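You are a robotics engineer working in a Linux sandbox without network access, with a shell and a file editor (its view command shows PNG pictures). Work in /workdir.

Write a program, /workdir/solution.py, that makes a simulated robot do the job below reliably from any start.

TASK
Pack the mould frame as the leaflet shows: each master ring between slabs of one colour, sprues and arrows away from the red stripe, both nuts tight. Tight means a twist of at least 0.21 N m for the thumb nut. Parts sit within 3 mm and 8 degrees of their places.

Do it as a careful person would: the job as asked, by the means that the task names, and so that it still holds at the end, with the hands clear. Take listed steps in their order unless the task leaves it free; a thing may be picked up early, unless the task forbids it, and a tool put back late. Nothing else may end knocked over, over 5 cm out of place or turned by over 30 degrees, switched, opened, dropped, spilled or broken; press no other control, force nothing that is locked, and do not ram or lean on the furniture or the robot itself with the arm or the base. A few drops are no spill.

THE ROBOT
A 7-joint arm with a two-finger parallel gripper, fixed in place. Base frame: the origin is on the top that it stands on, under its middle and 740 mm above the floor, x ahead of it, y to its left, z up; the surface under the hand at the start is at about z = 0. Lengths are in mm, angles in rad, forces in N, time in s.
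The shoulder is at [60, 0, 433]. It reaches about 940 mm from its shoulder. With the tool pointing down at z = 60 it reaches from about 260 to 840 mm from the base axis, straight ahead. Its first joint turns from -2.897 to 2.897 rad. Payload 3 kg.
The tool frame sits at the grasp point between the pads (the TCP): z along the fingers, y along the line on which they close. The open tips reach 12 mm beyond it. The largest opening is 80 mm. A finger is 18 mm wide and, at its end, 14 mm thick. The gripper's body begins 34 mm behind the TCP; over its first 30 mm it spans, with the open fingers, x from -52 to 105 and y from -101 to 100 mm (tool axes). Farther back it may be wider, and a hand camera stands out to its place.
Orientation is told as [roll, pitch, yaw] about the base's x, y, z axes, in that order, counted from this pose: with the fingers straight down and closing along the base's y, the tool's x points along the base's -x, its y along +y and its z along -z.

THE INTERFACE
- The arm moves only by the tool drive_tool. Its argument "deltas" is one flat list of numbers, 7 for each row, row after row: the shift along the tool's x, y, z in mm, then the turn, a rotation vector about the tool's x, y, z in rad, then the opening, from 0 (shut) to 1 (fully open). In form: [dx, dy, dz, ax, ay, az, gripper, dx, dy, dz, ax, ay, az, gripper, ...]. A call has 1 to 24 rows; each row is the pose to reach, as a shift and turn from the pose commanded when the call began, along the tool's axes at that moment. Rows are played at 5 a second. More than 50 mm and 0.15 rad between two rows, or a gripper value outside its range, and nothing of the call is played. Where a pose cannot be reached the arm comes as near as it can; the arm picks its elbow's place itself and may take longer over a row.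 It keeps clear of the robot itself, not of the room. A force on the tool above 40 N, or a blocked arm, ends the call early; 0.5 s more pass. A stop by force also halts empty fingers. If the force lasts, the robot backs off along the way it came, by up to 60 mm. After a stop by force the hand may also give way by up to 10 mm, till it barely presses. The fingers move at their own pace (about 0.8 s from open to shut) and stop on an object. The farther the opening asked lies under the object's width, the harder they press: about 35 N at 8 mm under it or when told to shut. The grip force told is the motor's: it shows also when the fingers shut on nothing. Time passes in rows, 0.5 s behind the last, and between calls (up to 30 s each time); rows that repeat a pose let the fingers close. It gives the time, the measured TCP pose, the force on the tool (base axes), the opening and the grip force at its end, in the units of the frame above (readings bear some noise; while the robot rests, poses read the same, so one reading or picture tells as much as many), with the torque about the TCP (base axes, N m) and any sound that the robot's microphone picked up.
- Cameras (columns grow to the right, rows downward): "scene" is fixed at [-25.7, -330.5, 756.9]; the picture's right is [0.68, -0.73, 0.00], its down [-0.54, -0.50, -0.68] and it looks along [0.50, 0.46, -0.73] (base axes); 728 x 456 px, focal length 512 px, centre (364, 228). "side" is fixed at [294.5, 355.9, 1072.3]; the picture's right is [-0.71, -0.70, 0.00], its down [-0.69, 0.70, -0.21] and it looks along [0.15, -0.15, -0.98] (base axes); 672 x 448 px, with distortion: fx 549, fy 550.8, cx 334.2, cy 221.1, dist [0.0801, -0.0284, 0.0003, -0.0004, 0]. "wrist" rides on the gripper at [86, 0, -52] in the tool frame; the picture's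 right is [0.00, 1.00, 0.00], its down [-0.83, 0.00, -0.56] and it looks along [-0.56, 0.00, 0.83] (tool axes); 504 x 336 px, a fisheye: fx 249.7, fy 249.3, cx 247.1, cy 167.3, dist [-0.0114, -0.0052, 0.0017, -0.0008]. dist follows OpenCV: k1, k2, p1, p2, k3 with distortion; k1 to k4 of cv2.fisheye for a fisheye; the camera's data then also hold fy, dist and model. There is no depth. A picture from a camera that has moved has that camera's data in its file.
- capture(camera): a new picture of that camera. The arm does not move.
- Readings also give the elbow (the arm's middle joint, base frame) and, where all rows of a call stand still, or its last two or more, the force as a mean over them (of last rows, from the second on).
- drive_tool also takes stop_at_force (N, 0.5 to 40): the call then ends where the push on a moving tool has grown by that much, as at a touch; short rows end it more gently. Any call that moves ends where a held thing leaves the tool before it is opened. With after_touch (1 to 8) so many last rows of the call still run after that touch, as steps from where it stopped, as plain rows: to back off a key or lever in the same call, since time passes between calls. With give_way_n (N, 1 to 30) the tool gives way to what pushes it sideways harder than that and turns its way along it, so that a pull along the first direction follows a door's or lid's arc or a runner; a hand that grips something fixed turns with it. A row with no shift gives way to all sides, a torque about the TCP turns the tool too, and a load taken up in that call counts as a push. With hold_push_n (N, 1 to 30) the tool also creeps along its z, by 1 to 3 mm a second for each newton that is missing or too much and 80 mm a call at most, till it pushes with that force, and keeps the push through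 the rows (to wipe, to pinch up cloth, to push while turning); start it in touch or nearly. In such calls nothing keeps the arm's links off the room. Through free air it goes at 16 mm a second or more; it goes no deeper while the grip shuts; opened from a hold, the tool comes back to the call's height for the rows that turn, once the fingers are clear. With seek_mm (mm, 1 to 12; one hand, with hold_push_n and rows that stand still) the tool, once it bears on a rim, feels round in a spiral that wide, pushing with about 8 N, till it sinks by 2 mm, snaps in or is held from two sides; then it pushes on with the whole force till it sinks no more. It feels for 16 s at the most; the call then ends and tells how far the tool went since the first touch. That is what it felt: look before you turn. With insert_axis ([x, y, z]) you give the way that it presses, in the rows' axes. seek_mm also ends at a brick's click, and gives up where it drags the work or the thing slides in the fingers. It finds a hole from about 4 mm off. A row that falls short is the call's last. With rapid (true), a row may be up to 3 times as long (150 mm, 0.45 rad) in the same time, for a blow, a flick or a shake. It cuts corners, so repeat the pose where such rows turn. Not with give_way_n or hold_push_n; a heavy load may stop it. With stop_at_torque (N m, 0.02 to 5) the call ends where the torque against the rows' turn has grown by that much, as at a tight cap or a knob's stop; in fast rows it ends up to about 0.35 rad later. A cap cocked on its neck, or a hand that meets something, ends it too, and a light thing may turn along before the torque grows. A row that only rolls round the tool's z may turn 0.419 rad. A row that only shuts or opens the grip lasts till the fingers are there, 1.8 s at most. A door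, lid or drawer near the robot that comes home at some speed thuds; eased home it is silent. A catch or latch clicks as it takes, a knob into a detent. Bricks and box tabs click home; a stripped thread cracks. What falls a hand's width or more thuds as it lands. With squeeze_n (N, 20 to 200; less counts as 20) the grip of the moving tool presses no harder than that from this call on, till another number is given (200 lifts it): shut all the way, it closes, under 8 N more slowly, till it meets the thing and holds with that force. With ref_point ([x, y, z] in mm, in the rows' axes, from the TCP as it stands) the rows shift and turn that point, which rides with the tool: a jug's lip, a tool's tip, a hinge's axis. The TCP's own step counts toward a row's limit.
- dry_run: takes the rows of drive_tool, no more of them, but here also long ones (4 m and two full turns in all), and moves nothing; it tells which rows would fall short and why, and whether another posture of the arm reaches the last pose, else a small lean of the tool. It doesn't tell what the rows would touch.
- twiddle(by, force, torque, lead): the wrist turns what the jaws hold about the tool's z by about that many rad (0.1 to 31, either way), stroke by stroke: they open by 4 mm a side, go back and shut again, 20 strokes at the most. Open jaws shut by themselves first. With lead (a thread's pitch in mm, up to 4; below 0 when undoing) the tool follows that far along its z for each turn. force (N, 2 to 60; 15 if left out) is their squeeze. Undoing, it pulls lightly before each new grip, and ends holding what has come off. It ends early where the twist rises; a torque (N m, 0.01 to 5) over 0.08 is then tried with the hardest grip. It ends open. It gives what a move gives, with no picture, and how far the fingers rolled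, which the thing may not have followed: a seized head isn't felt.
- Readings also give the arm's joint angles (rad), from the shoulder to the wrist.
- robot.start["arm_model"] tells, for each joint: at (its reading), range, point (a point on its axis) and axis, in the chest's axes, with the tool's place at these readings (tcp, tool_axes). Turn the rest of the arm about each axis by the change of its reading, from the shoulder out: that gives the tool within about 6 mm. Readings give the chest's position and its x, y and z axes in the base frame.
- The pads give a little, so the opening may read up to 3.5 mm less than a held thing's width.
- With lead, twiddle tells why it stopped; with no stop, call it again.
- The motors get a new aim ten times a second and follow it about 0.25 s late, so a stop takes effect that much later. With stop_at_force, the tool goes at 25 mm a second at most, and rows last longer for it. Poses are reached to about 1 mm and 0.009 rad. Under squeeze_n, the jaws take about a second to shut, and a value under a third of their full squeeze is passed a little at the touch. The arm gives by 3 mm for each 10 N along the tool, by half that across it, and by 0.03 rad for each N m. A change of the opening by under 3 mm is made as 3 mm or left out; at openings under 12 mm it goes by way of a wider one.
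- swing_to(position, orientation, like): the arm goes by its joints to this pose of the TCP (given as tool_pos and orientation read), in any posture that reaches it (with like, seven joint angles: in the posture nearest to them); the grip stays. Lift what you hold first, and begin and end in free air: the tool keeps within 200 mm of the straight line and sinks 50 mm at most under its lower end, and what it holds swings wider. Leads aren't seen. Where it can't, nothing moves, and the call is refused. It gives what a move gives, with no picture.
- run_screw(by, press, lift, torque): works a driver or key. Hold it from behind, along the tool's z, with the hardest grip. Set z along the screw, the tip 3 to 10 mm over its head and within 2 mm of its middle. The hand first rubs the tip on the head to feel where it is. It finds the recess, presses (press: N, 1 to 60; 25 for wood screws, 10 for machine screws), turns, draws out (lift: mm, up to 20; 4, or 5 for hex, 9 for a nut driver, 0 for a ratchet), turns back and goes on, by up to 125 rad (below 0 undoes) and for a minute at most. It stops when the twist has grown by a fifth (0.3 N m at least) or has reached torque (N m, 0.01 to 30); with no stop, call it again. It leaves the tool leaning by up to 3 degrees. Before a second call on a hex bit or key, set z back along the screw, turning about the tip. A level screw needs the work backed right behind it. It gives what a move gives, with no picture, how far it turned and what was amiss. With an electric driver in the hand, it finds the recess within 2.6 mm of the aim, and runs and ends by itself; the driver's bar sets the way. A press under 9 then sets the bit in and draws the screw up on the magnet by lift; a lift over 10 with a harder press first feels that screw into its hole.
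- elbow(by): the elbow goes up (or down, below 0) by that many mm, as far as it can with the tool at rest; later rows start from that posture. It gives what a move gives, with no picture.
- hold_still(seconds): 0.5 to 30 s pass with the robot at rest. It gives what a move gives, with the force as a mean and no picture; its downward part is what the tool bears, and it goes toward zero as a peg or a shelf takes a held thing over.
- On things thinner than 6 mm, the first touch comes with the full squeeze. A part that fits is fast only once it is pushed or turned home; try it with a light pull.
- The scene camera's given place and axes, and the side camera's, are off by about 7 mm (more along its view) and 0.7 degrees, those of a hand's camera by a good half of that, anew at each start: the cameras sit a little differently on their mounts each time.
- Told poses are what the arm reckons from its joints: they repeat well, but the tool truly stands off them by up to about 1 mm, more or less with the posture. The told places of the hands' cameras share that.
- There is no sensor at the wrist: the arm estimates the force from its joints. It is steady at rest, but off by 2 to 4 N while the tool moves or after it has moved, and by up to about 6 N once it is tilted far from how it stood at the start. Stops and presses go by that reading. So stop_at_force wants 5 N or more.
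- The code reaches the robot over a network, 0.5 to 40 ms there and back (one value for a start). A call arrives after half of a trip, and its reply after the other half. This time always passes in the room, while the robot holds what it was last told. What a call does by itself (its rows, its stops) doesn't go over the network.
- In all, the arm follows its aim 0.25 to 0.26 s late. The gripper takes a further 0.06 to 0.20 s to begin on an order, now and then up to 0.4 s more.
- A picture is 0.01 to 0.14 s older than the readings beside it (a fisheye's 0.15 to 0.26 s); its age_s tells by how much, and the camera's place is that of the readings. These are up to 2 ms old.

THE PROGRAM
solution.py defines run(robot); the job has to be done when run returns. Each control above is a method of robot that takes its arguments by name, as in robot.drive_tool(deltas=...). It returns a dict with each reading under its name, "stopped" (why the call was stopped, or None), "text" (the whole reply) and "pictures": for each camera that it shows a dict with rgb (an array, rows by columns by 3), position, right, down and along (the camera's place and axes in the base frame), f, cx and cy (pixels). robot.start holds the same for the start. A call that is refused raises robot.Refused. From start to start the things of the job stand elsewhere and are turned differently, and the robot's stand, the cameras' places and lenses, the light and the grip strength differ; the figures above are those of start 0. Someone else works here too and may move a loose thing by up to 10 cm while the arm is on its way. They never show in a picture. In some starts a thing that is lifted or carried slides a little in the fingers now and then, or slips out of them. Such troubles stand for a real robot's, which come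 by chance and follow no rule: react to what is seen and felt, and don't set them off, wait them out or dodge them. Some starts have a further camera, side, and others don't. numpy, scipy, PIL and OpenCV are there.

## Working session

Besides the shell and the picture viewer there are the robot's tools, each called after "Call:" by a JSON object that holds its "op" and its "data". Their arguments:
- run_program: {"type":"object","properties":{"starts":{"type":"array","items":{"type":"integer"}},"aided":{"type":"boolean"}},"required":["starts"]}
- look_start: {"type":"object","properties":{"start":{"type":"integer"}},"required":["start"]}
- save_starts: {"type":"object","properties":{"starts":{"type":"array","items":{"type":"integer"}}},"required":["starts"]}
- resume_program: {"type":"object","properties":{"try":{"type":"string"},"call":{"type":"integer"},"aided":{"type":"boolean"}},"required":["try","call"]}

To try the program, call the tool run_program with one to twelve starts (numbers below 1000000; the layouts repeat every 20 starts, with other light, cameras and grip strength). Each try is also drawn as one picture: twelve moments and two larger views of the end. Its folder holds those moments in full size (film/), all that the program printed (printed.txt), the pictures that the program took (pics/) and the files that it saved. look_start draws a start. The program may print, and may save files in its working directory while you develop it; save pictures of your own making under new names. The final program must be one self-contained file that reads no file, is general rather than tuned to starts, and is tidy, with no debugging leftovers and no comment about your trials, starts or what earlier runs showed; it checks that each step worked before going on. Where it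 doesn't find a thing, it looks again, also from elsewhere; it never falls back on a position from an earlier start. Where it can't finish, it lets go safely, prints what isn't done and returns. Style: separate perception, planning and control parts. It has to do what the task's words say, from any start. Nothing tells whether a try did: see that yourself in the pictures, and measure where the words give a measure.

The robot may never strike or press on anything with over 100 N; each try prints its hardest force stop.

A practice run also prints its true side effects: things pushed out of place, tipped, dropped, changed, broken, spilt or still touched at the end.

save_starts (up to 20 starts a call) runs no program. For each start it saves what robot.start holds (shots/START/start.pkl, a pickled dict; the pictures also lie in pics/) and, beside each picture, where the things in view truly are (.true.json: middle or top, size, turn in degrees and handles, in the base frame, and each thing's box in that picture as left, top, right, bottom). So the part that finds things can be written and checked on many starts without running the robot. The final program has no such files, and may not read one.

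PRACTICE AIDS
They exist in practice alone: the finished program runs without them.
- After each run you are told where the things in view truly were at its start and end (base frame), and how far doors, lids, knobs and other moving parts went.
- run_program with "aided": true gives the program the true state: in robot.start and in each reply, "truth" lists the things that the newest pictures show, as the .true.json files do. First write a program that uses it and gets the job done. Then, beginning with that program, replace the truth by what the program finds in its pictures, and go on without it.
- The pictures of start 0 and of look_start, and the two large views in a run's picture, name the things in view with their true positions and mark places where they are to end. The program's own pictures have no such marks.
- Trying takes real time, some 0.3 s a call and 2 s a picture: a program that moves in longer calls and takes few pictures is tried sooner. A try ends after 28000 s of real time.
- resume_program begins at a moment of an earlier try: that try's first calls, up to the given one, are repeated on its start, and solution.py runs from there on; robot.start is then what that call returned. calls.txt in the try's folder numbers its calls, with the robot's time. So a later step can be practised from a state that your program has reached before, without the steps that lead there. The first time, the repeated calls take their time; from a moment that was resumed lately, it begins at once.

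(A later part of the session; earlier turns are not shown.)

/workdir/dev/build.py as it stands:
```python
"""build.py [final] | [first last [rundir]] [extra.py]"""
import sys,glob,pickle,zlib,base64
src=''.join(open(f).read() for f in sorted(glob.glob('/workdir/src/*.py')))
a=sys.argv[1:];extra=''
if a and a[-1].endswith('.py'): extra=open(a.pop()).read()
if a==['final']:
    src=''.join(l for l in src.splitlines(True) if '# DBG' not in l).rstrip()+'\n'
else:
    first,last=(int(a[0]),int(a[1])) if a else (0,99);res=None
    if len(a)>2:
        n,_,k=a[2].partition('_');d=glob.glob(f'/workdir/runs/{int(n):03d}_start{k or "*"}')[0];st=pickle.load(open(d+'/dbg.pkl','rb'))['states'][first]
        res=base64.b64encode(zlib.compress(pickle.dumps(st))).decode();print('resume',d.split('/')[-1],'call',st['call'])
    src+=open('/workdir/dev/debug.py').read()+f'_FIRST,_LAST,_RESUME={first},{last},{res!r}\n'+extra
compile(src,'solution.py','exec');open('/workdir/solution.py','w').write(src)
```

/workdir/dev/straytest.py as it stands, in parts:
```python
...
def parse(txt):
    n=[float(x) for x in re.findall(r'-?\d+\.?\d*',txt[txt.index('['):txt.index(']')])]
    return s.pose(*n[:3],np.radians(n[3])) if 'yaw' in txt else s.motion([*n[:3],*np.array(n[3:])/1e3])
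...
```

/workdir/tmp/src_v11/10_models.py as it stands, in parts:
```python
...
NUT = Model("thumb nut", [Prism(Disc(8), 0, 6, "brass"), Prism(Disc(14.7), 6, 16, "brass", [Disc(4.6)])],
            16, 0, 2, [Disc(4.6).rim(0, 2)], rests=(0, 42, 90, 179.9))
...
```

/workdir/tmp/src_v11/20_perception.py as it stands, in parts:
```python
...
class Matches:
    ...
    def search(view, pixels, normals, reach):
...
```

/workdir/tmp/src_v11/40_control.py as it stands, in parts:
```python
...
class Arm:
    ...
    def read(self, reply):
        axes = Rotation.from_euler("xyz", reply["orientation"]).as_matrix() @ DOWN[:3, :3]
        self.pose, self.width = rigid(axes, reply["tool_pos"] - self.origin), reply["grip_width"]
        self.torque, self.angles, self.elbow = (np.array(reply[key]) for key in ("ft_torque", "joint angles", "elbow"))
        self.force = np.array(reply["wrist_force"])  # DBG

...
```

```bash
cd /workdir; cat > tmp/t9.py <<'E'
import glob,re,numpy as np
rows=[]
for d in sorted(glob.glob('runs/0[3-6]*')):
    if '065' in d[:9]: continue
    try: L=open(d+'/log.txt').read().split('\n');R=open(d+'/replies.txt').read().split('\n')
    except: continue
    G=[float(m.group(2)) for l in R for m in [re.search(r' g ([\d.]+) ([\d.]+) ',l)] if m and 27<float(m.group(1))<31 and float(m.group(2))>5]
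    n=0;k=0
    for l in L:
        if ' torque ' in l and '(' in l: n+=len(l.split('(')[1].split());k+=1
        if ' NUT ' in l:
            try:
                y=[float(x) for x in re.findall(r'\((-?[\d.]+),',l)];need=((y[1]-y[2])%360)/4.58
                rows.append((np.median(G),float(l.split()[-1]),n-need,k,d[5:]))
            except: pass
            n=0;k=0
rows=sorted(r for r in rows if 15<r[1]<60)
print(' | '.join('%.0f %.0f %.0f %d'%r[:4] for r in rows[:44]))
A=np.array([r[:4] for r in rows]);X=np.c_[A[:,0],A[:,2],np.ones(len(A))];c=np.linalg.lstsq(X,A[:,1],rcond=None)[0];print(c,np.std(X@c-A[:,1]))
print(np.unique(A[:,0],return_counts=True))
E
python3 tmp/t9.py; awk '$1>=700 && $1<=720' runs/064_start4017/replies.txt | sed -E 's/ q .*//; s/drive_tool \{\} rows//' | cut -c1-150
```

```text
21 31 -8 1 | 21 31 12 1 | 21 25 11 1 | 21 27 11 1 | 21 28 9 1 | 21 28 12 1 | 21 29 12 1 | 21 31 39 2 | 23 27 11 1 | 23 27 12 1 | 23 30 7 1 | 23 32 10 1 | 23 32 12 1 | 23 35 12 1 | 24 30 12 1 | 24 32 12 1 | 24 33 12 1 | 24 34 12 1 | 25 29 9 1 | 25 29 12 1 | 25 30 10 1 | 25 30 19 1 | 25 32 12 1 | 25 35 11 1 | 27 33 13 1 | 27 34 5 1 | 27 34 9 1 | 27 35 7 1 | 28 30 3 1 | 28 31 3 1 | 28 31 10 1 | 28 32 11 1 | 28 32 11 1 | 28 32 11 1 | 28 33 11 1 | 28 33 12 1 | 29 35 10 1 | 29 36 12 1 | 30 34 11 1 | 30 34 11 1 | 30 34 19 1 | 30 35 11 1 | 32 32 14 1 | 32 33 26 1
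[ 0.50279594  0.03579588 18.43519438] 1.999184444537362
(array([20.95, 21.  , 23.  , 24.  , 25.  , 27.  , 28.  , 29.  , 30.  ,
       32.  , 33.  , 34.  , 34.95, 35.  , 36.  , 37.  , 37.05, 38.1 ,
       39.  , 40.  , 41.05, 41.9 , 42.  , 43.  , 44.  , 45.  ]), array([ 2,  6,  6,  4,  6,  4,  8,  2,  4,  8, 10, 10,  2,  2,  4,  2,  2,
        2,  6,  2,  2,  2,  2,  2,  4,  6]))
700  2 t 974.2 p [601.7, 185.5, 60.8] o [-0.001, 0.001, 2.021] F [-1.2, 1.5, 1.1] M [-0.1, 0.03, 0.06] g 29.5 21.1
701  2 t 975.2 p [601.7, 185.5, 60.8] o [-0.002, 0.002, 1.937] F [-0.2, -0.1, 1.3] M [0.03, 0.02, 0.11] g 29.5 21.3
702  2 t 976.1 p [601.8, 185.5, 60.8] o [-0.002, 0.0, 1.861] F [0.9, 0.1, 0.5] M [0.15, 0.18, 0.09] g 29.5 21.3
703  2 t 977.0 p [601.8, 185.6, 61.2] o [-0.002, 0.0, 1.782] F [0.7, -0.8, 1.4] M [0.14, 0.24, 0.12] g 29.5 20.9
704  2 t 978.0 p [601.7, 185.4, 61.5] o [-0.002, 0.0, 1.7] F [-0.5, 0.4, 1.0] M [-0.09, 0.08, -0.02] g 29.3 20.9
705  2 t 979.6 p [601.8, 185.4, 61.9] o [0.0, 0.0, 1.615] F [-3.9, 0.2, 0.6] M [-0.09, 0.11, 0.14] g 29.0 21.0
706  2 t 981.3 p [601.8, 185.4, 61.9] o [0.0, -0.002, 1.537] F [-2.5, 1.4, 3.5] M [-0.22, 0.15, 0.3] g 28.6 20.9
707  2 t 982.2 p [601.8, 185.4, 61.9] o [0.0, -0.002, 1.461] F [-3.0, 0.3, 3.0] M [-0.07, 0.04, 0.52] g 28.6 21.1
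708  2 t 983.2 p [601.8, 185.5, 61.9] o [-0.002, -0.003, 1.386] F [-1.9, 0.1, 4.7] M [-0.11, 0.04, 0.47] g 28.6 20.6
709  2 t 984.1 p [601.9, 185.5, 61.8] o [-0.002, -0.004, 1.302] F [-1.2, 0.4, 4.2] M [-0.23, 0.08, 0.36] g 28.6 20.6
710  2 t 985.0 p [602.0, 185.7, 61.8] o [-0.003, -0.003, 1.225] F [-1.2, 0.6, 4.1] M [-0.28, 0.16, 0.3] g 28.6 21.2
711  2 t 986.0 p [601.9, 185.4, 61.6] o [-0.002, -0.003, 1.141] F [-2.1, 0.4, 5.0] M [-0.25, 0.11, 0.24] g 29.2 20.7
712  2 t 986.9 p [601.9, 185.3, 61.4] o [-0.002, -0.003, 1.061] F [-1.2, -0.2, 2.8] M [-0.02, 0.17, 0.11] g 29.3 21.4
713  2 t 987.8 p [601.7, 185.1, 61.3] o [0.0, -0.004, 0.981] F [-1.4, 0.5, 2.1] M [-0.14, 0.26, 0.14] g 29.5 21.1
714  2 t 988.8 p [601.9, 185.3, 61.3] o [0.0, -0.003, 0.897] F [0.3, 0.9, 0.4] M [-0.08, 0.26, -0.03] g 29.3 21.6
715  2 t 989.7 p [601.6, 185.0, 61.3] o [0.0, -0.004, 0.815] F [-1.2, 1.2, 0.9] M [-0.2, 0.01, -0.07] g 29.0 21.1
716  2 t 990.6 p [601.9, 185.3, 61.3] o [0.0, -0.004, 0.742] F [0.1, 1.1, 2.7] M [-0.13, -0.11, 0.12] g 28.6 20.8
717  2 t 991.5 p [601.9, 185.3, 61.2] o [0.0, -0.003, 0.663] F [-0.9, 1.9, 1.5] M [-0.22, 0.06, 0.4] g 29.0 21.1
718  3 t 992.9 p [602.0, 185.3, 61.2] o [0.0, -0.003, 0.655] F [-0.4, 1.6, 1.5] M [-0.23, 0.08, 0.08] g 38.9 0.1
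719  2 t 993.8 p [601.0, 185.9, 61.6] o [-0.002, -0.001, 1.124] F [-0.5, 1.4, 1.4] M [-0.2, 0.02, 0.12] g 38.9 0.0
```

```bash
cd /workdir && python3 dev/build.py final && wc -l solution.py && awk 'length>120{print FILENAME": "FNR": "length}' solution.py; grep -n -E "\blog\(|DBG|open\(|pickle|truth" solution.py | grep -v "np.log"; python3 - <<'E'
import ast,re,collections
src=open('solution.py').read();t=ast.parse(src)
words=collections.Counter(re.findall(r'[A-Za-z_][A-Za-z_0-9]*',src))
for n in ast.walk(t):
    if isinstance(n,(ast.FunctionDef,ast.ClassDef)) and words[n.name]<2: print('unused def',n.name)
    if isinstance(n,ast.Name) and isinstance(n.ctx,ast.Store) and words[n.id]<2: print('unused name',n.id,n.lineno)
    if isinstance(n,ast.Attribute) and isinstance(n.ctx,ast.Store) and words[n.attr]<2: print('unused attr',n.attr)
for f in ast.walk(t):
    if isinstance(f,ast.FunctionDef):
        st={n.id for n in ast.walk(f) if isinstance(n,ast.Name) and isinstance(n.ctx,ast.Store)}|{a.arg for a in f.args.args}
        ld={n.id for n in ast.walk(f) if isinstance(n,ast.Name) and isinstance(n.ctx,ast.Load)}
        u=st-ld-{'_','self'}
        if u: print(f.name,f.lineno,u)
import builtins
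glob={n.name for n in t.body if isinstance(n,(ast.FunctionDef,ast.ClassDef))}|{x.id for n in t.body if not isinstance(n,(ast.FunctionDef,ast.ClassDef)) for x in ast.walk(n) if isinstance(x,ast.Name)}|{(a.asname or a.name) for n in t.body if isinstance(n,(ast.Import,ast.ImportFrom)) for a in n.names}|set(dir(builtins))
tops=[n for n in t.body if isinstance(n,ast.FunctionDef)]+[m for n in t.body if isinstance(n,ast.ClassDef) for m in n.body if isinstance(m,ast.FunctionDef)]
for f in tops:
    st={n.id for n in ast.walk(f) if isinstance(n,ast.Name) and isinstance(n.ctx,ast.Store)}|{n.arg for n in ast.walk(f) if isinstance(n,ast.arg)}|{n.name for n in ast.walk(f) if isinstance(n,(ast.FunctionDef,ast.ExceptHandler))}
    u={n.id for n in ast.walk(f) if isinstance(n,ast.Name) and isinstance(n.ctx,ast.Load)}-st-glob
    if u: print('UNDEFINED',f.name,u)
E
sed -n 1,16p solution.py; grep -n -i -E "#.*(trial|start [0-9]|run [0-9]|earlier)" solution.py; grep -n "\.force" solution.py
```

```text
2107 solution.py
unused def run
__init__ 819 {'share'}
"""Packs the mould frame: pins, frame, beds, rings, frame, covers, press plate, nuts.

Lengths are in mm and angles in rad. A pose is a 4 x 4 matrix in the robot's base frame.
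A part's own frame lies under its middle, z up; its y is the way of its sprue or arrow.
"""
import copy
import itertools

import cv2
import numpy as np
from scipy.spatial.transform import Rotation


# ======================================================================================
# Geometry
# ======================================================================================
```

```bash
cd /workdir && cp solution.py tmp/final_3.py && md5sum solution.py
```

```text
166565b21ac1242a71304f8fa4254a93  solution.py
```

Call:
{"op": "run_program", "data": {"starts": [5000,5001,5002,5003,5004,5005,5006,5007,5008,5009,5010,5011]}}

```text
start 5000: the program ran to its end; ended at 1152 s after 864 calls; force stops 0; side effects: none; picture: runs/066_start5000/film.png
truly, at the start (base frame, mm): guide pin middle [744.0, 278.0, 23.0], turned 43.0 degrees; guide pin middle [700.0, 237.0, 23.0], turned 43.0 degrees; window frame middle [235.0, 15.0, 6.0], turned -135.0 degrees; window frame middle [333.0, -85.0, 6.0], turned -129.0 degrees; pink rubber bed middle [508.0, 389.0, 6.0], turned -99.0 degrees; pink rubber cover middle [682.0, 325.0, 6.0], turned -137.0 degrees; master ring middle [441.0, 310.0, 5.0], turned 104.0 degrees; orange rubber bed middle [631.0, 390.0, 6.0], turned -138.0 degrees; orange rubber cover middle [749.0, 405.0, 6.0], turned -162.0 degrees; master ring middle [414.0, 234.0, 5.0], turned 135.0 degrees; blue rubber bed middle [539.0, 505.0, 6.0], turned -168.0 degrees; blue rubber cover middle [623.0, 258.0, 6.0], turned -133.0 degrees; master ring middle [364.0, 172.0, 5.0], turned 105.0 degrees; press plate middle [592.0, 69.0, 14.0], turned -133.0 degrees; thumb nut middle [482.0, -88.0, 8.0], turned 61.0 degrees;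 thumb nut middle [409.0, -151.0, 8.0], turned 82.0 degrees
truly, at the end (base frame, mm): guide pin middle [451.0, 64.0, 24.0], turned 36.0 degrees; guide pin middle [545.0, 241.0, 24.0], turned 55.0 degrees; window frame middle [498.0, 153.0, 32.0], turned -135.0 degrees; window frame middle [498.0, 153.0, 20.0], turned -135.0 degrees; pink rubber bed middle [539.0, 194.0, 20.0], turned -135.0 degrees; pink rubber cover middle [539.0, 194.0, 32.0], turned -135.0 degrees; master ring middle [543.0, 191.0, 26.0], turned -135.0 degrees; orange rubber bed middle [498.0, 153.0, 20.0], turned -135.0 degrees; orange rubber cover middle [498.0, 153.0, 32.0], turned -135.0 degrees; master ring middle [501.0, 150.0, 26.0], turned -135.0 degrees; blue rubber bed middle [457.0, 111.0, 20.0], turned -135.0 degrees; blue rubber cover middle [457.0, 112.0, 32.0], turned -135.0 degrees; master ring middle [460.0, 109.0, 26.0], turned -135.0 degrees; press plate middle [498.0, 153.0, 52.0], turned -135.0 degrees; thumb nut middle [430.0, 85.0, 52.0], turned -77.0 degrees; thumb nut middle [566.0, 220.0, 52.0], turned -42.0 degrees
The mould frame is packed and both nuts are tight.

start 5001: the program ran to its end; ended at 1081 s after 820 calls; force stops 0; side effects: none; picture: runs/066_start5001/film.png
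truly, at the start (base frame, mm): guide pin middle [739.0, 236.0, 23.0], turned 47.0 degrees; guide pin middle [699.0, 192.0, 23.0], turned 47.0 degrees; window frame middle [270.0, 17.0, 6.0], turned -137.0 degrees; window frame middle [342.0, -67.0, 6.0], turned -135.0 degrees; pink rubber bed middle [444.0, 356.0, 6.0], turned -151.0 degrees; pink rubber cover middle [696.0, 314.0, 6.0], turned -122.0 degrees; master ring middle [535.0, 316.0, 5.0], turned 132.0 degrees; orange rubber bed middle [551.0, 394.0, 6.0], turned -139.0 degrees; orange rubber cover middle [832.0, 290.0, 6.0], turned -172.0 degrees; master ring middle [393.0, 257.0, 5.0], turned 117.0 degrees; blue rubber bed middle [758.0, 364.0, 6.0], turned -106.0 degrees; blue rubber cover middle [631.0, 254.0, 6.0], turned -133.0 degrees; master ring middle [359.0, 164.0, 5.0], turned 110.0 degrees; press plate middle [577.0, 57.0, 14.0], turned -139.0 degrees; thumb nut middle [458.0, -74.0, 8.0], turned 54.0 degrees; thumb nut middle [435.0, -169.0, 8.0], turned 47.0 degrees
truly, at the end (base frame, mm): guide pin middle [451.0, 65.0, 24.0], turned 35.0 degrees; guide pin middle [545.0, 241.0, 24.0], turned 55.0 degrees; window frame middle [498.0, 153.0, 32.0], turned -135.0 degrees; window frame middle [498.0, 153.0, 20.0], turned -135.0 degrees; pink rubber bed middle [539.0, 194.0, 20.0], turned -135.0 degrees; pink rubber cover middle [538.0, 194.0, 32.0], turned -135.0 degrees; master ring middle [460.0, 109.0, 26.0], turned -135.0 degrees; orange rubber bed middle [498.0, 153.0, 20.0], turned -135.0 degrees; orange rubber cover middle [498.0, 153.0, 32.0], turned -135.0 degrees; master ring middle [542.0, 191.0, 26.0], turned -135.0 degrees; blue rubber bed middle [457.0, 112.0, 20.0],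 turned -135.0 degrees; blue rubber cover middle [457.0, 112.0, 32.0], turned -135.0 degrees; master ring middle [501.0, 150.0, 26.0], turned -134.0 degrees; press plate middle [498.0, 154.0, 52.0], turned -135.0 degrees; thumb nut middle [565.0, 221.0, 52.0], turned -75.0 degrees; thumb nut middle [430.0, 85.0, 52.0], turned -142.0 degrees
The mould frame is packed and both nuts are tight.

start 5002: the program ran to its end; ended at 1021 s after 779 calls; force stops 0; side effects: none; picture: runs/066_start5002/film.png
truly, at the start (base frame, mm): guide pin middle [793.0, 184.0, 23.0], turned 42.0 degrees; guide pin middle [749.0, 144.0, 23.0], turned 42.0 degrees; window frame middle [253.0, 6.0, 6.0], turned -153.0 degrees; window frame middle [375.0, -112.0, 6.0], turned -138.0 degrees; pink rubber bed middle [546.0, 346.0, 6.0], turned -101.0 degrees; pink rubber cover middle [716.0, 278.0, 6.0], turned -132.0 degrees; master ring middle [496.0, 279.0, 5.0], turned 106.0 degrees; orange rubber bed middle [589.0, 428.0, 6.0], turned -168.0 degrees; orange rubber cover middle [785.0, 319.0, 6.0], turned -158.0 degrees; master ring middle [458.0, 195.0, 5.0], turned 119.0 degrees; blue rubber bed middle [666.0, 357.0, 6.0], turned -135.0 degrees; blue rubber cover middle [665.0, 233.0, 6.0], turned -134.0 degrees; master ring middle [420.0, 134.0, 5.0], turned 125.0 degrees; press plate middle [601.0, 22.0, 14.0], turned -135.0 degrees; thumb nut middle [515.0, -107.0, 8.0], turned 36.0 degrees; thumb nut middle [423.0, -188.0, 8.0], turned 31.0 degrees
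truly, at the end (base frame, mm): guide pin middle [486.0, 29.0, 24.0], turned 34.0 degrees; guide pin middle [580.0, 206.0, 24.0], turned 55.0 degrees; window frame middle [533.0, 118.0, 32.0], turned -135.0 degrees; window frame middle [533.0, 118.0, 20.0], turned -135.0 degrees; pink rubber bed middle [574.0, 158.0, 20.0], turned -135.0 degrees; pink rubber cover middle [574.0, 158.0, 32.0], turned -135.0 degrees; master ring middle [536.0, 115.0, 26.0], turned -135.0 degrees; orange rubber bed middle [533.0, 117.0, 20.0], turned -135.0 degrees; orange rubber cover middle [533.0, 118.0, 32.0], turned -135.0 degrees; master ring middle [578.0, 156.0, 26.0], turned -135.0 degrees; blue rubber bed middle [492.0, 77.0, 20.0], turned -135.0 degrees; blue rubber cover middle [492.0, 77.0, 32.0], turned -135.0 degrees; master ring middle [495.0, 73.0, 26.0], turned -135.0 degrees; press plate middle [533.0, 118.0, 52.0], turned -135.0 degrees; thumb nut middle [465.0, 49.0, 52.0], turned -116.0 degrees; thumb nut middle [601.0, 185.0, 52.0], turned -121.0 degrees
The mould frame is packed and both nuts are tight.

start 5003: the program ran to its end; ended at 1260 s after 904 calls; force stops 0; side effects: none; picture: runs/066_start5003/film.png
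truly, at the start (base frame, mm): guide pin middle [744.0, -361.0, 23.0], turned 26.0 degrees; guide pin middle [690.0, -388.0, 23.0], turned 26.0 degrees; window frame middle [212.0, -175.0, 6.0], turned 180.0 degrees; window frame middle [167.0, -295.0, 6.0], turned -177.0 degrees; pink rubber bed middle [634.0, -155.0, 6.0], turned 165.0 degrees; pink rubber cover middle [709.0, -242.0, 6.0], turned -180.0 degrees; master ring middle [451.0, -79.0, 5.0], turned 72.0 degrees; orange rubber bed middle [582.0, -27.0, 6.0], turned 172.0 degrees; orange rubber cover middle [815.0, -280.0, 6.0], turned 165.0 degrees; master ring middle [486.0, -145.0, 5.0], turned 54.0 degrees; blue rubber bed middle [754.0, -72.0, 6.0], turned -159.0 degrees; blue rubber cover middle [642.0, -243.0, 6.0], turned -170.0 degrees; master ring middle [402.0, -138.0, 5.0], turned 94.0 degrees; press plate middle [460.0, -370.0, 14.0], turned 175.0 degrees; thumb nut middle [307.0, -384.0, 8.0], turned 2.0 degrees; thumb nut middle [192.0, -408.0, 8.0], turned -16.0 degrees
truly, at the end (base frame, mm): guide pin middle [364.0, -273.0, 24.0], turned -145.0 degrees; guide pin middle [556.0, -214.0, 24.0], turned 55.0 degrees; window frame middle [460.0, -244.0, 32.0], turned -180.0 degrees; window frame middle [460.0, -243.0, 20.0], turned -180.0 degrees; pink rubber bed middle [519.0, -243.0, 20.0], turned -180.0 degrees; pink rubber cover middle [518.0, -243.0, 32.0], turned -179.0 degrees; master ring middle [518.0, -247.0, 26.0], turned -180.0 degrees; orange rubber bed middle [460.0, -244.0, 20.0], turned -180.0 degrees; orange rubber cover middle [461.0, -243.0, 32.0], turned -180.0 degrees; master ring middle [461.0, -248.0, 26.0], turned -179.0 degrees; blue rubber bed middle [402.0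, -244.0, 20.0], turned -180.0 degrees; blue rubber cover middle [403.0, -244.0, 32.0], turned 180.0 degrees; press plate middle [461.0, -243.0, 52.0], turned -180.0 degrees; thumb nut middle [556.0, -243.0, 52.0], turned -140.0 degrees; thumb nut middle [364.0, -244.0, 52.0], turned 164.0 degrees; frame base plate middle [460.0, -244.0, 29.0], turned -180.0 degrees
guide pin: stopped in row 23: the held thing left the tool; the commanded pose is now the measured one
guide pin: the hand cannot get at the guide pin
The mould frame is packed and both nuts are tight.

start 5004: the program ran to its end; ended at 1050 s after 786 calls; force stops 0; side effects: none; picture: runs/066_start5004/film.png
truly, at the start (base frame, mm): guide pin middle [820.0, 219.0, 23.0], turned 53.0 degrees; guide pin middle [784.0, 172.0, 23.0], turned 53.0 degrees; window frame middle [236.0, 11.0, 6.0], turned -129.0 degrees; window frame middle [369.0, -121.0, 6.0], turned -138.0 degrees; pink rubber bed middle [476.0, 302.0, 6.0], turned -121.0 degrees; pink rubber cover middle [744.0, 273.0, 6.0], turned -143.0 degrees; master ring middle [428.0, 250.0, 5.0], turned 127.0 degrees; orange rubber bed middle [562.0, 378.0, 6.0], turned -121.0 degrees; orange rubber cover middle [797.0, 336.0, 6.0], turned -164.0 degrees; master ring middle [463.0, 215.0, 5.0], turned 140.0 degrees; blue rubber bed middle [646.0, 460.0, 6.0], turned -169.0 degrees; blue rubber cover middle [696.0, 217.0, 6.0], turned -133.0 degrees; master ring middle [366.0, 121.0, 5.0], turned 158.0 degrees; press plate middle [612.0, 17.0, 14.0], turned -131.0 degrees; thumb nut middle [514.0, -133.0, 8.0], turned 58.0 degrees; thumb nut middle [415.0, -190.0, 8.0], turned 58.0 degrees
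truly, at the end (base frame, mm): guide pin middle [486.0, 29.0, 24.0], turned -10.0 degrees; guide pin middle [581.0, 206.0, 24.0], turned 70.0 degrees; window frame middle [533.0, 118.0, 32.0], turned -135.0 degrees; window frame middle [533.0, 118.0, 20.0], turned -135.0 degrees; pink rubber bed middle [574.0, 159.0, 20.0], turned -135.0 degrees; pink rubber cover middle [574.0, 159.0, 32.0], turned -135.0 degrees; master ring middle [536.0, 115.0, 26.0], turned -136.0 degrees; orange rubber bed middle [533.0, 118.0, 20.0], turned -135.0 degrees; orange rubber cover middle [533.0, 118.0, 32.0], turned -135.0 degrees; master ring middle [496.0, 74.0, 26.0], turned -135.0 degrees; blue rubber bed middle [492.0, 76.0, 20.0], turned -135.0 degrees; blue rubber cover middle [492.0, 77.0, 32.0], turned -135.0 degrees; master ring middle [578.0, 156.0, 26.0], turned -135.0 degrees; press plate middle [534.0, 118.0, 52.0], turned -135.0 degrees; thumb nut middle [465.0, 49.0, 52.0], turned -93.0 degrees; thumb nut middle [601.0, 185.0, 52.0], turned -35.0 degrees
The mould frame is packed and both nuts are tight.

start 5005: the program ran to its end; ended at 1095 s after 799 calls; force stops 0; side effects: none; picture: runs/066_start5005/film.png
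truly, at the start (base frame, mm): guide pin middle [722.0, -333.0, 23.0], turned 25.0 degrees; guide pin middle [667.0, -359.0, 23.0], turned 25.0 degrees; window frame middle [317.0, -66.0, 6.0], turned -179.0 degrees; window frame middle [182.0, -242.0, 6.0], turned 151.0 degrees; pink rubber bed middle [612.0, -118.0, 6.0], turned 168.0 degrees; pink rubber cover middle [706.0, -239.0, 6.0], turned -174.0 degrees; master ring middle [530.0, -129.0, 5.0], turned 86.0 degrees; orange rubber bed middle [728.0, -92.0, 6.0], turned 167.0 degrees; orange rubber cover middle [837.0, -271.0, 6.0], turned 157.0 degrees; master ring middle [455.0, -152.0, 5.0], turned 95.0 degrees; blue rubber bed middle [815.0, -140.0, 6.0], turned -161.0 degrees; blue rubber cover middle [640.0, -251.0, 6.0], turned -178.0 degrees; master ring middle [374.0, -155.0, 5.0], turned 87.0 degrees; press plate middle [460.0, -374.0, 14.0], turned 180.0 degrees; thumb nut middle [271.0, -369.0, 8.0], turned 1.0 degrees; thumb nut middle [193.0, -429.0, 8.0], turned 12.0 degrees
truly, at the end (base frame, mm): guide pin middle [364.0, -273.0, 24.0], turned 5.0 degrees; guide pin middle [556.0, -215.0, 24.0], turned 26.0 degrees; window frame middle [460.0, -243.0, 32.0], turned -180.0 degrees; window frame middle [460.0, -243.0, 20.0], turned -180.0 degrees; pink rubber bed middle [518.0, -244.0, 20.0], turned -180.0 degrees; pink rubber cover middle [518.0, -243.0, 32.0], turned -180.0 degrees; master ring middle [460.0, -248.0, 26.0], turned 179.0 degrees; orange rubber bed middle [460.0, -243.0, 20.0], turned 180.0 degrees; orange rubber cover middle [460.0, -244.0, 32.0], turned 180.0 degrees; master ring middle [518.0, -248.0, 26.0], turned -180.0 degrees; blue rubber bed middle [402.0,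 -244.0, 20.0], turned 180.0 degrees; blue rubber cover middle [402.0, -243.0, 32.0], turned 180.0 degrees; master ring middle [402.0, -248.0, 26.0], turned 180.0 degrees; press plate middle [461.0, -243.0, 52.0], turned 180.0 degrees; thumb nut middle [556.0, -244.0, 52.0], turned -137.0 degrees; thumb nut middle [364.0, -244.0, 52.0], turned 175.0 degrees
master ring: the master ring is gone from its place
The mould frame is packed and both nuts are tight.

start 5006: the program ran to its end; ended at 1158 s after 834 calls; force stops 0; side effects: none; picture: runs/066_start5006/film.png
truly, at the start (base frame, mm): guide pin middle [749.0, 205.0, 23.0], turned 30.0 degrees; guide pin middle [697.0, 175.0, 23.0], turned 30.0 degrees; window frame middle [237.0, 25.0, 6.0], turned -131.0 degrees; window frame middle [344.0, -82.0, 6.0], turned -140.0 degrees; pink rubber bed middle [398.0, 372.0, 6.0], turned -133.0 degrees; pink rubber cover middle [770.0, 294.0, 6.0], turned -96.0 degrees; master ring middle [460.0, 323.0, 5.0], turned 126.0 degrees; orange rubber bed middle [526.0, 370.0, 6.0], turned -146.0 degrees; orange rubber cover middle [787.0, 405.0, 6.0], turned -154.0 degrees; master ring middle [438.0, 223.0, 5.0], turned 118.0 degrees; blue rubber bed middle [590.0, 480.0, 6.0], turned -145.0 degrees; blue rubber cover middle [625.0, 277.0, 6.0], turned -120.0 degrees; master ring middle [352.0, 168.0, 5.0], turned 166.0 degrees; press plate middle [583.0, 55.0, 14.0], turned -136.0 degrees; thumb nut middle [495.0, -83.0, 8.0], turned 50.0 degrees; thumb nut middle [431.0, -172.0, 8.0], turned 43.0 degrees
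truly, at the end (base frame, mm): guide pin middle [450.0, 64.0, 24.0], turned 20.0 degrees; window frame middle [498.0, 153.0, 32.0], turned -135.0 degrees; window frame middle [498.0, 153.0, 20.0], turned -135.0 degrees; pink rubber bed middle [539.0, 194.0, 20.0], turned -135.0 degrees; pink rubber cover middle [539.0, 195.0, 32.0], turned -135.0 degrees; master ring middle [501.0, 150.0, 26.0], turned -135.0 degrees; orange rubber bed middle [498.0, 153.0, 20.0], turned -135.0 degrees; master ring middle [460.0, 109.0, 26.0], turned -135.0 degrees; blue rubber bed middle [457.0, 112.0, 20.0], turned -135.0 degrees; blue rubber cover middle [457.0, 112.0, 32.0], turned -135.0 degrees; master ring middle [542.0, 191.0, 26.0], turned -135.0 degrees; press plate middle [498.0, 153.0, 52.0], turned -135.0 degrees; thumb nut middle [430.0, 85.0, 52.0], turned -35.0 degrees; thumb nut middle [566.0, 221.0, 52.0], turned -124.0 degrees; frame base plate middle [498.0, 153.0, 29.0], turned -135.0 degrees; mould frame leaflet middle [705.0, -55.0, 133.0], turned -135.0 degrees
pink bed: the pink bed is gone from its place
thumb nut: stopped in row 12: the held thing left the tool; the commanded pose is now the measured one
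The mould frame is packed and both nuts are tight.

start 5007: the program ran to its end; ended at 1072 s after 783 calls; force stops 0; side effects: none; picture: runs/066_start5007/film.png
truly, at the start (base frame, mm): guide pin middle [708.0, -396.0, 23.0], turned -28.0 degrees; guide pin middle [655.0, -368.0, 23.0], turned -28.0 degrees; window frame middle [278.0, -33.0, 6.0], turned 176.0 degrees; window frame middle [174.0, -247.0, 6.0], turned 164.0 degrees; pink rubber bed middle [612.0, -85.0, 6.0], turned -177.0 degrees; pink rubber cover middle [720.0, -263.0, 6.0], turned 177.0 degrees; master ring middle [531.0, -97.0, 5.0], turned 94.0 degrees; orange rubber bed middle [710.0, -165.0, 6.0], turned -163.0 degrees; orange rubber cover middle [825.0, -272.0, 6.0], turned 161.0 degrees; master ring middle [459.0, -122.0, 5.0], turned 60.0 degrees; blue rubber bed middle [808.0, -53.0, 6.0], turned 142.0 degrees; blue rubber cover middle [646.0, -258.0, 6.0], turned 178.0 degrees; master ring middle [376.0, -140.0, 5.0], turned 84.0 degrees; press plate middle [480.0, -374.0, 14.0], turned 176.0 degrees; thumb nut middle [299.0, -390.0, 8.0], turned -2.0 degrees; thumb nut middle [177.0, -387.0, 8.0], turned -14.0 degrees
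truly, at the end (base frame, mm): guide pin middle [364.0, -273.0, 24.0], turned -40.0 degrees; guide pin middle [556.0, -215.0, 24.0], turned -20.0 degrees; window frame middle [459.0, -243.0, 32.0], turned -180.0 degrees; window frame middle [459.0, -243.0, 20.0], turned -180.0 degrees; pink rubber bed middle [517.0, -244.0, 20.0], turned 180.0 degrees; pink rubber cover middle [518.0, -243.0, 32.0], turned -180.0 degrees; master ring middle [460.0, -248.0, 26.0], turned 180.0 degrees; orange rubber bed middle [460.0, -244.0, 20.0], turned -180.0 degrees; orange rubber cover middle [460.0, -244.0, 32.0], turned -180.0 degrees; master ring middle [517.0, -248.0, 26.0], turned 180.0 degrees; blue rubber bed middle [402.0, -243.0, 20.0], turned 180.0 degrees; blue rubber cover middle [402.0, -243.0, 32.0], turned 180.0 degrees; master ring middle [402.0, -248.0, 26.0], turned 179.0 degrees; press plate middle [460.0, -243.0, 52.0], turned 180.0 degrees; thumb nut middle [556.0, -244.0, 52.0], turned -141.0 degrees; thumb nut middle [364.0, -244.0, 52.0], turned -165.0 degrees
The mould frame is packed and both nuts are tight.

start 5008: the program ran to its end; ended at 1104 s after 811 calls; force stops 0; side effects: none; picture: runs/066_start5008/film.png
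truly, at the start (base frame, mm): guide pin middle [358.0, 749.0, 23.0], turned 88.0 degrees; guide pin middle [355.0, 689.0, 23.0], turned 88.0 degrees; window frame middle [54.0, 315.0, 6.0], turned -90.0 degrees; window frame middle [275.0, 192.0, 6.0], turned -80.0 degrees; pink rubber bed middle [91.0, 626.0, 6.0], turned -60.0 degrees; pink rubber cover middle [279.0, 706.0, 6.0], turned -96.0 degrees; master ring middle [75.0, 506.0, 5.0], turned 146.0 degrees; orange rubber bed middle [121.0, 714.0, 6.0], turned -93.0 degrees; orange rubber cover middle [274.0, 787.0, 6.0], turned -124.0 degrees; master ring middle [155.0, 468.0, 5.0], turned -171.0 degrees; blue rubber bed middle [120.0, 813.0, 6.0], turned -105.0 degrees; blue rubber cover middle [265.0, 628.0, 6.0], turned -87.0 degrees; master ring middle [128.0, 364.0, 5.0], turned -176.0 degrees; press plate middle [364.0, 442.0, 14.0], turned -87.0 degrees; thumb nut middle [371.0, 294.0, 8.0], turned 89.0 degrees; thumb nut middle [388.0, 240.0, 8.0], turned 77.0 degrees
truly, at the end (base frame, mm): guide pin middle [273.0, 364.0, 24.0], turned 19.0 degrees; window frame middle [244.0, 460.0, 32.0], turned -90.0 degrees; window frame middle [243.0, 460.0, 20.0], turned -90.0 degrees; pink rubber bed middle [243.0, 518.0, 20.0], turned -90.0 degrees; pink rubber cover middle [243.0, 518.0, 32.0], turned -90.0 degrees; master ring middle [248.0, 518.0, 26.0], turned -90.0 degrees; orange rubber bed middle [243.0, 460.0, 20.0], turned -90.0 degrees; orange rubber cover middle [244.0, 460.0, 32.0], turned -90.0 degrees; master ring middle [248.0, 460.0, 26.0], turned -90.0 degrees; blue rubber bed middle [243.0, 402.0, 20.0], turned -90.0 degrees; blue rubber cover middle [243.0, 402.0, 32.0], turned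 -90.0 degrees; master ring middle [248.0, 402.0, 26.0], turned -90.0 degrees; press plate middle [243.0, 460.0, 52.0], turned -90.0 degrees; thumb nut middle [244.0, 556.0, 52.0], turned -14.0 degrees; thumb nut middle [244.0, 364.0, 52.0], turned -53.0 degrees; frame base plate middle [244.0, 460.0, 29.0], turned -90.0 degrees
The mould frame is packed and both nuts are tight.

start 5009: the program ran to its end; ended at 1077 s after 803 calls; force stops 0; side effects: none; picture: runs/066_start5009/film.png
truly, at the start (base frame, mm): guide pin middle [762.0, 244.0, 23.0], turned 45.0 degrees; guide pin middle [719.0, 201.0, 23.0], turned 45.0 degrees; window frame middle [233.0, 71.0, 6.0], turned -134.0 degrees; window frame middle [315.0, -54.0, 6.0], turned -138.0 degrees; pink rubber bed middle [465.0, 392.0, 6.0], turned -103.0 degrees; pink rubber cover middle [676.0, 334.0, 6.0], turned -154.0 degrees; master ring middle [414.0, 301.0, 5.0], turned 139.0 degrees; orange rubber bed middle [589.0, 444.0, 6.0], turned -141.0 degrees; orange rubber cover middle [781.0, 411.0, 6.0], turned -120.0 degrees; master ring middle [419.0, 226.0, 5.0], turned 156.0 degrees; blue rubber bed middle [654.0, 503.0, 6.0], turned -109.0 degrees; blue rubber cover middle [647.0, 263.0, 6.0], turned -134.0 degrees; master ring middle [339.0, 188.0, 5.0], turned 129.0 degrees; press plate middle [583.0, 44.0, 14.0], turned -135.0 degrees; thumb nut middle [473.0, -75.0, 8.0], turned 58.0 degrees; thumb nut middle [413.0, -145.0, 8.0], turned 64.0 degrees
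truly, at the end (base frame, mm): guide pin middle [450.0, 64.0, 24.0], turned 34.0 degrees; guide pin middle [545.0, 241.0, 24.0], turned 55.0 degrees; window frame middle [497.0, 153.0, 32.0], turned -135.0 degrees; window frame middle [497.0, 153.0, 20.0], turned -135.0 degrees; pink rubber bed middle [538.0, 194.0, 20.0], turned -135.0 degrees; pink rubber cover middle [538.0, 195.0, 32.0], turned -135.0 degrees; master ring middle [542.0, 191.0, 26.0], turned -135.0 degrees; orange rubber bed middle [498.0, 153.0, 20.0], turned -135.0 degrees; orange rubber cover middle [497.0, 153.0, 32.0], turned -135.0 degrees; master ring middle [459.0, 109.0, 26.0], turned -135.0 degrees; blue rubber bed middle [456.0, 112.0, 20.0], turned -135.0 degrees; blue rubber cover middle [456.0, 112.0, 32.0], turned -135.0 degrees; master ring middle [500.0, 150.0, 26.0], turned -135.0 degrees; press plate middle [497.0, 153.0, 52.0], turned -135.0 degrees; thumb nut middle [565.0, 221.0, 52.0], turned -75.0 degrees; thumb nut middle [430.0, 85.0, 52.0], turned -82.0 degrees
The mould frame is packed and both nuts are tight.

start 5010: the program ran to its end; ended at 1150 s after 831 calls; force stops 0; side effects: none; picture: runs/066_start5010/film.png
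truly, at the start (base frame, mm): guide pin middle [832.0, 217.0, 23.0], turned 19.0 degrees; guide pin middle [775.0, 197.0, 23.0], turned 19.0 degrees; window frame middle [273.0, 19.0, 6.0], turned -104.0 degrees; window frame middle [365.0, -132.0, 6.0], turned -130.0 degrees; pink rubber bed middle [542.0, 361.0, 6.0], turned -132.0 degrees; pink rubber cover middle [727.0, 298.0, 6.0], turned -129.0 degrees; master ring middle [500.0, 261.0, 5.0], turned 119.0 degrees; orange rubber bed middle [656.0, 349.0, 6.0], turned -155.0 degrees; orange rubber cover middle [837.0, 307.0, 6.0], turned -134.0 degrees; master ring middle [459.0, 176.0, 5.0], turned 138.0 degrees; blue rubber bed middle [772.0, 429.0, 6.0], turned -144.0 degrees; blue rubber cover middle [661.0, 240.0, 6.0], turned -129.0 degrees; master ring middle [382.0, 141.0, 5.0], turned 157.0 degrees; press plate middle [620.0, 25.0, 14.0], turned -137.0 degrees; thumb nut middle [517.0, -115.0, 8.0], turned 39.0 degrees; thumb nut middle [460.0, -185.0, 8.0], turned 82.0 degrees
truly, at the end (base frame, mm): guide pin middle [486.0, 29.0, 24.0], turned -40.0 degrees; guide pin middle [581.0, 206.0, 24.0], turned 25.0 degrees; window frame middle [533.0, 118.0, 32.0], turned -135.0 degrees; window frame middle [534.0, 118.0, 20.0], turned -135.0 degrees; pink rubber bed middle [574.0, 158.0, 20.0], turned -135.0 degrees; pink rubber cover middle [574.0, 159.0, 32.0], turned -135.0 degrees; master ring middle [536.0, 114.0, 26.0], turned -136.0 degrees; orange rubber bed middle [533.0, 117.0, 20.0], turned -135.0 degrees; orange rubber cover middle [533.0, 118.0, 32.0], turned -135.0 degrees; master ring middle [495.0, 73.0, 26.0], turned -135.0 degrees; blue rubber bed middle [492.0, 77.0, 20.0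], turned -136.0 degrees; blue rubber cover middle [492.0, 77.0, 32.0], turned -135.0 degrees; master ring middle [577.0, 155.0, 26.0], turned -134.0 degrees; press plate middle [534.0, 118.0, 52.0], turned -135.0 degrees; thumb nut middle [601.0, 185.0, 52.0], turned -97.0 degrees; thumb nut middle [465.0, 49.0, 52.0], turned -80.0 degrees
window frame: the window frame is gone from its place
The mould frame is packed and both nuts are tight.

start 5011: the program ran to its end; ended at 1085 s after 807 calls; force stops 0; side effects: none; picture: runs/066_start5011/film.png
truly, at the start (base frame, mm): guide pin middle [780.0, 209.0, 23.0], turned 42.0 degrees; guide pin middle [735.0, 169.0, 23.0], turned 42.0 degrees; window frame middle [256.0, -1.0, 6.0], turned -116.0 degrees; window frame middle [366.0, -129.0, 6.0], turned -134.0 degrees; pink rubber bed middle [487.0, 350.0, 6.0], turned -117.0 degrees; pink rubber cover middle [733.0, 293.0, 6.0], turned -137.0 degrees; master ring middle [561.0, 283.0, 5.0], turned 125.0 degrees; orange rubber bed middle [547.0, 429.0, 6.0], turned -172.0 degrees; orange rubber cover middle [773.0, 356.0, 6.0], turned -112.0 degrees; master ring middle [487.0, 236.0, 5.0], turned 164.0 degrees; blue rubber bed middle [631.0, 480.0, 6.0], turned -106.0 degrees; blue rubber cover middle [681.0, 220.0, 6.0], turned -128.0 degrees; master ring middle [421.0, 204.0, 5.0], turned 110.0 degrees; press plate middle [640.0, 45.0, 14.0], turned -134.0 degrees; thumb nut middle [517.0, -131.0, 8.0], turned 52.0 degrees; thumb nut middle [469.0, -204.0, 8.0], turned 31.0 degrees
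truly, at the end (base frame, mm): guide pin middle [486.0, 29.0, 24.0], turned 35.0 degrees; guide pin middle [580.0, 206.0, 24.0], turned 55.0 degrees; window frame middle [533.0, 118.0, 32.0], turned -135.0 degrees; window frame middle [533.0, 118.0, 20.0], turned -135.0 degrees; pink rubber bed middle [574.0, 159.0, 20.0], turned -135.0 degrees; pink rubber cover middle [574.0, 159.0, 32.0], turned -135.0 degrees; master ring middle [496.0, 73.0, 26.0], turned -134.0 degrees; orange rubber bed middle [533.0, 117.0, 20.0], turned -135.0 degrees; orange rubber cover middle [534.0, 117.0, 32.0], turned -135.0 degrees; master ring middle [537.0, 115.0, 26.0], turned -134.0 degrees; blue rubber bed middle [493.0, 76.0, 20.0], turned -135.0 degrees; blue rubber cover middle [492.0, 77.0, 32.0], turned -135.0 degrees; press plate middle [534.0, 117.0, 52.0], turned -135.0 degrees; thumb nut middle [465.0, 49.0, 52.0], turned -95.0 degrees; thumb nut middle [601.0, 185.0, 52.0], turned -149.0 degrees; frame base plate middle [533.0, 117.0, 29.0], turned -135.0 degrees
blue bed: the blue bed is gone from its place
The mould frame is packed and both nuts are tight.
```

```bash
cd /workdir && md5sum solution.py tmp/final_3.py && ls runs | grep 066 && ls runs/066_start5003 && ls runs/066_start5003/film && cat tmp/mont.py
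```

```text
166565b21ac1242a71304f8fa4254a93  solution.py
166565b21ac1242a71304f8fa4254a93  tmp/final_3.py
066_start5000
066_start5001
066_start5002
066_start5003
066_start5004
066_start5005
066_start5006
066_start5007
066_start5008
066_start5009
066_start5010
066_start5011
calls.txt
film
film.png
pics
printed.txt
solution.py
00_0s.png
01_36s.png
02_101s.png
03_147s.png
04_211s.png
05_294s.png
06_452s.png
07_623s.png
08_774s.png
09_910s.png
10_1121s.png
11_1260s.png
import sys
from PIL import Image, ImageDraw
d=sys.argv[1]; ns=sys.argv[2:]
W=3
im=Image.new('RGB',(504*W,336*((len(ns)+W-1)//W)))
for k,n in enumerate(ns):
    p=Image.open(f'runs/{d}/pics/{int(n):03d}_wrist.png').convert('RGB'); ImageDraw.Draw(p).text((5,5),n,fill=(255,255,0))
    im.paste(p,(504*(k%W),336*(k//W)))
im.save('tmp/a.png')
```

```bash
cd /workdir && for s in 5003 5006 5008 5011; do echo "=== $s"; cat runs/066_start$s/printed.txt; ls runs/066_start$s/pics | grep png | wc -l; done
```

```text
=== 5003
guide pin: stopped in row 23: the held thing left the tool; the commanded pose is now the measured one
guide pin: the hand cannot get at the guide pin
The mould frame is packed and both nuts are tight.
127
=== 5006
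pink bed: the pink bed is gone from its place
thumb nut: stopped in row 12: the held thing left the tool; the commanded pose is now the measured one
The mould frame is packed and both nuts are tight.
114
=== 5008
The mould frame is packed and both nuts are tight.
107
=== 5011
blue bed: the blue bed is gone from its place
The mould frame is packed and both nuts are tight.
108
```

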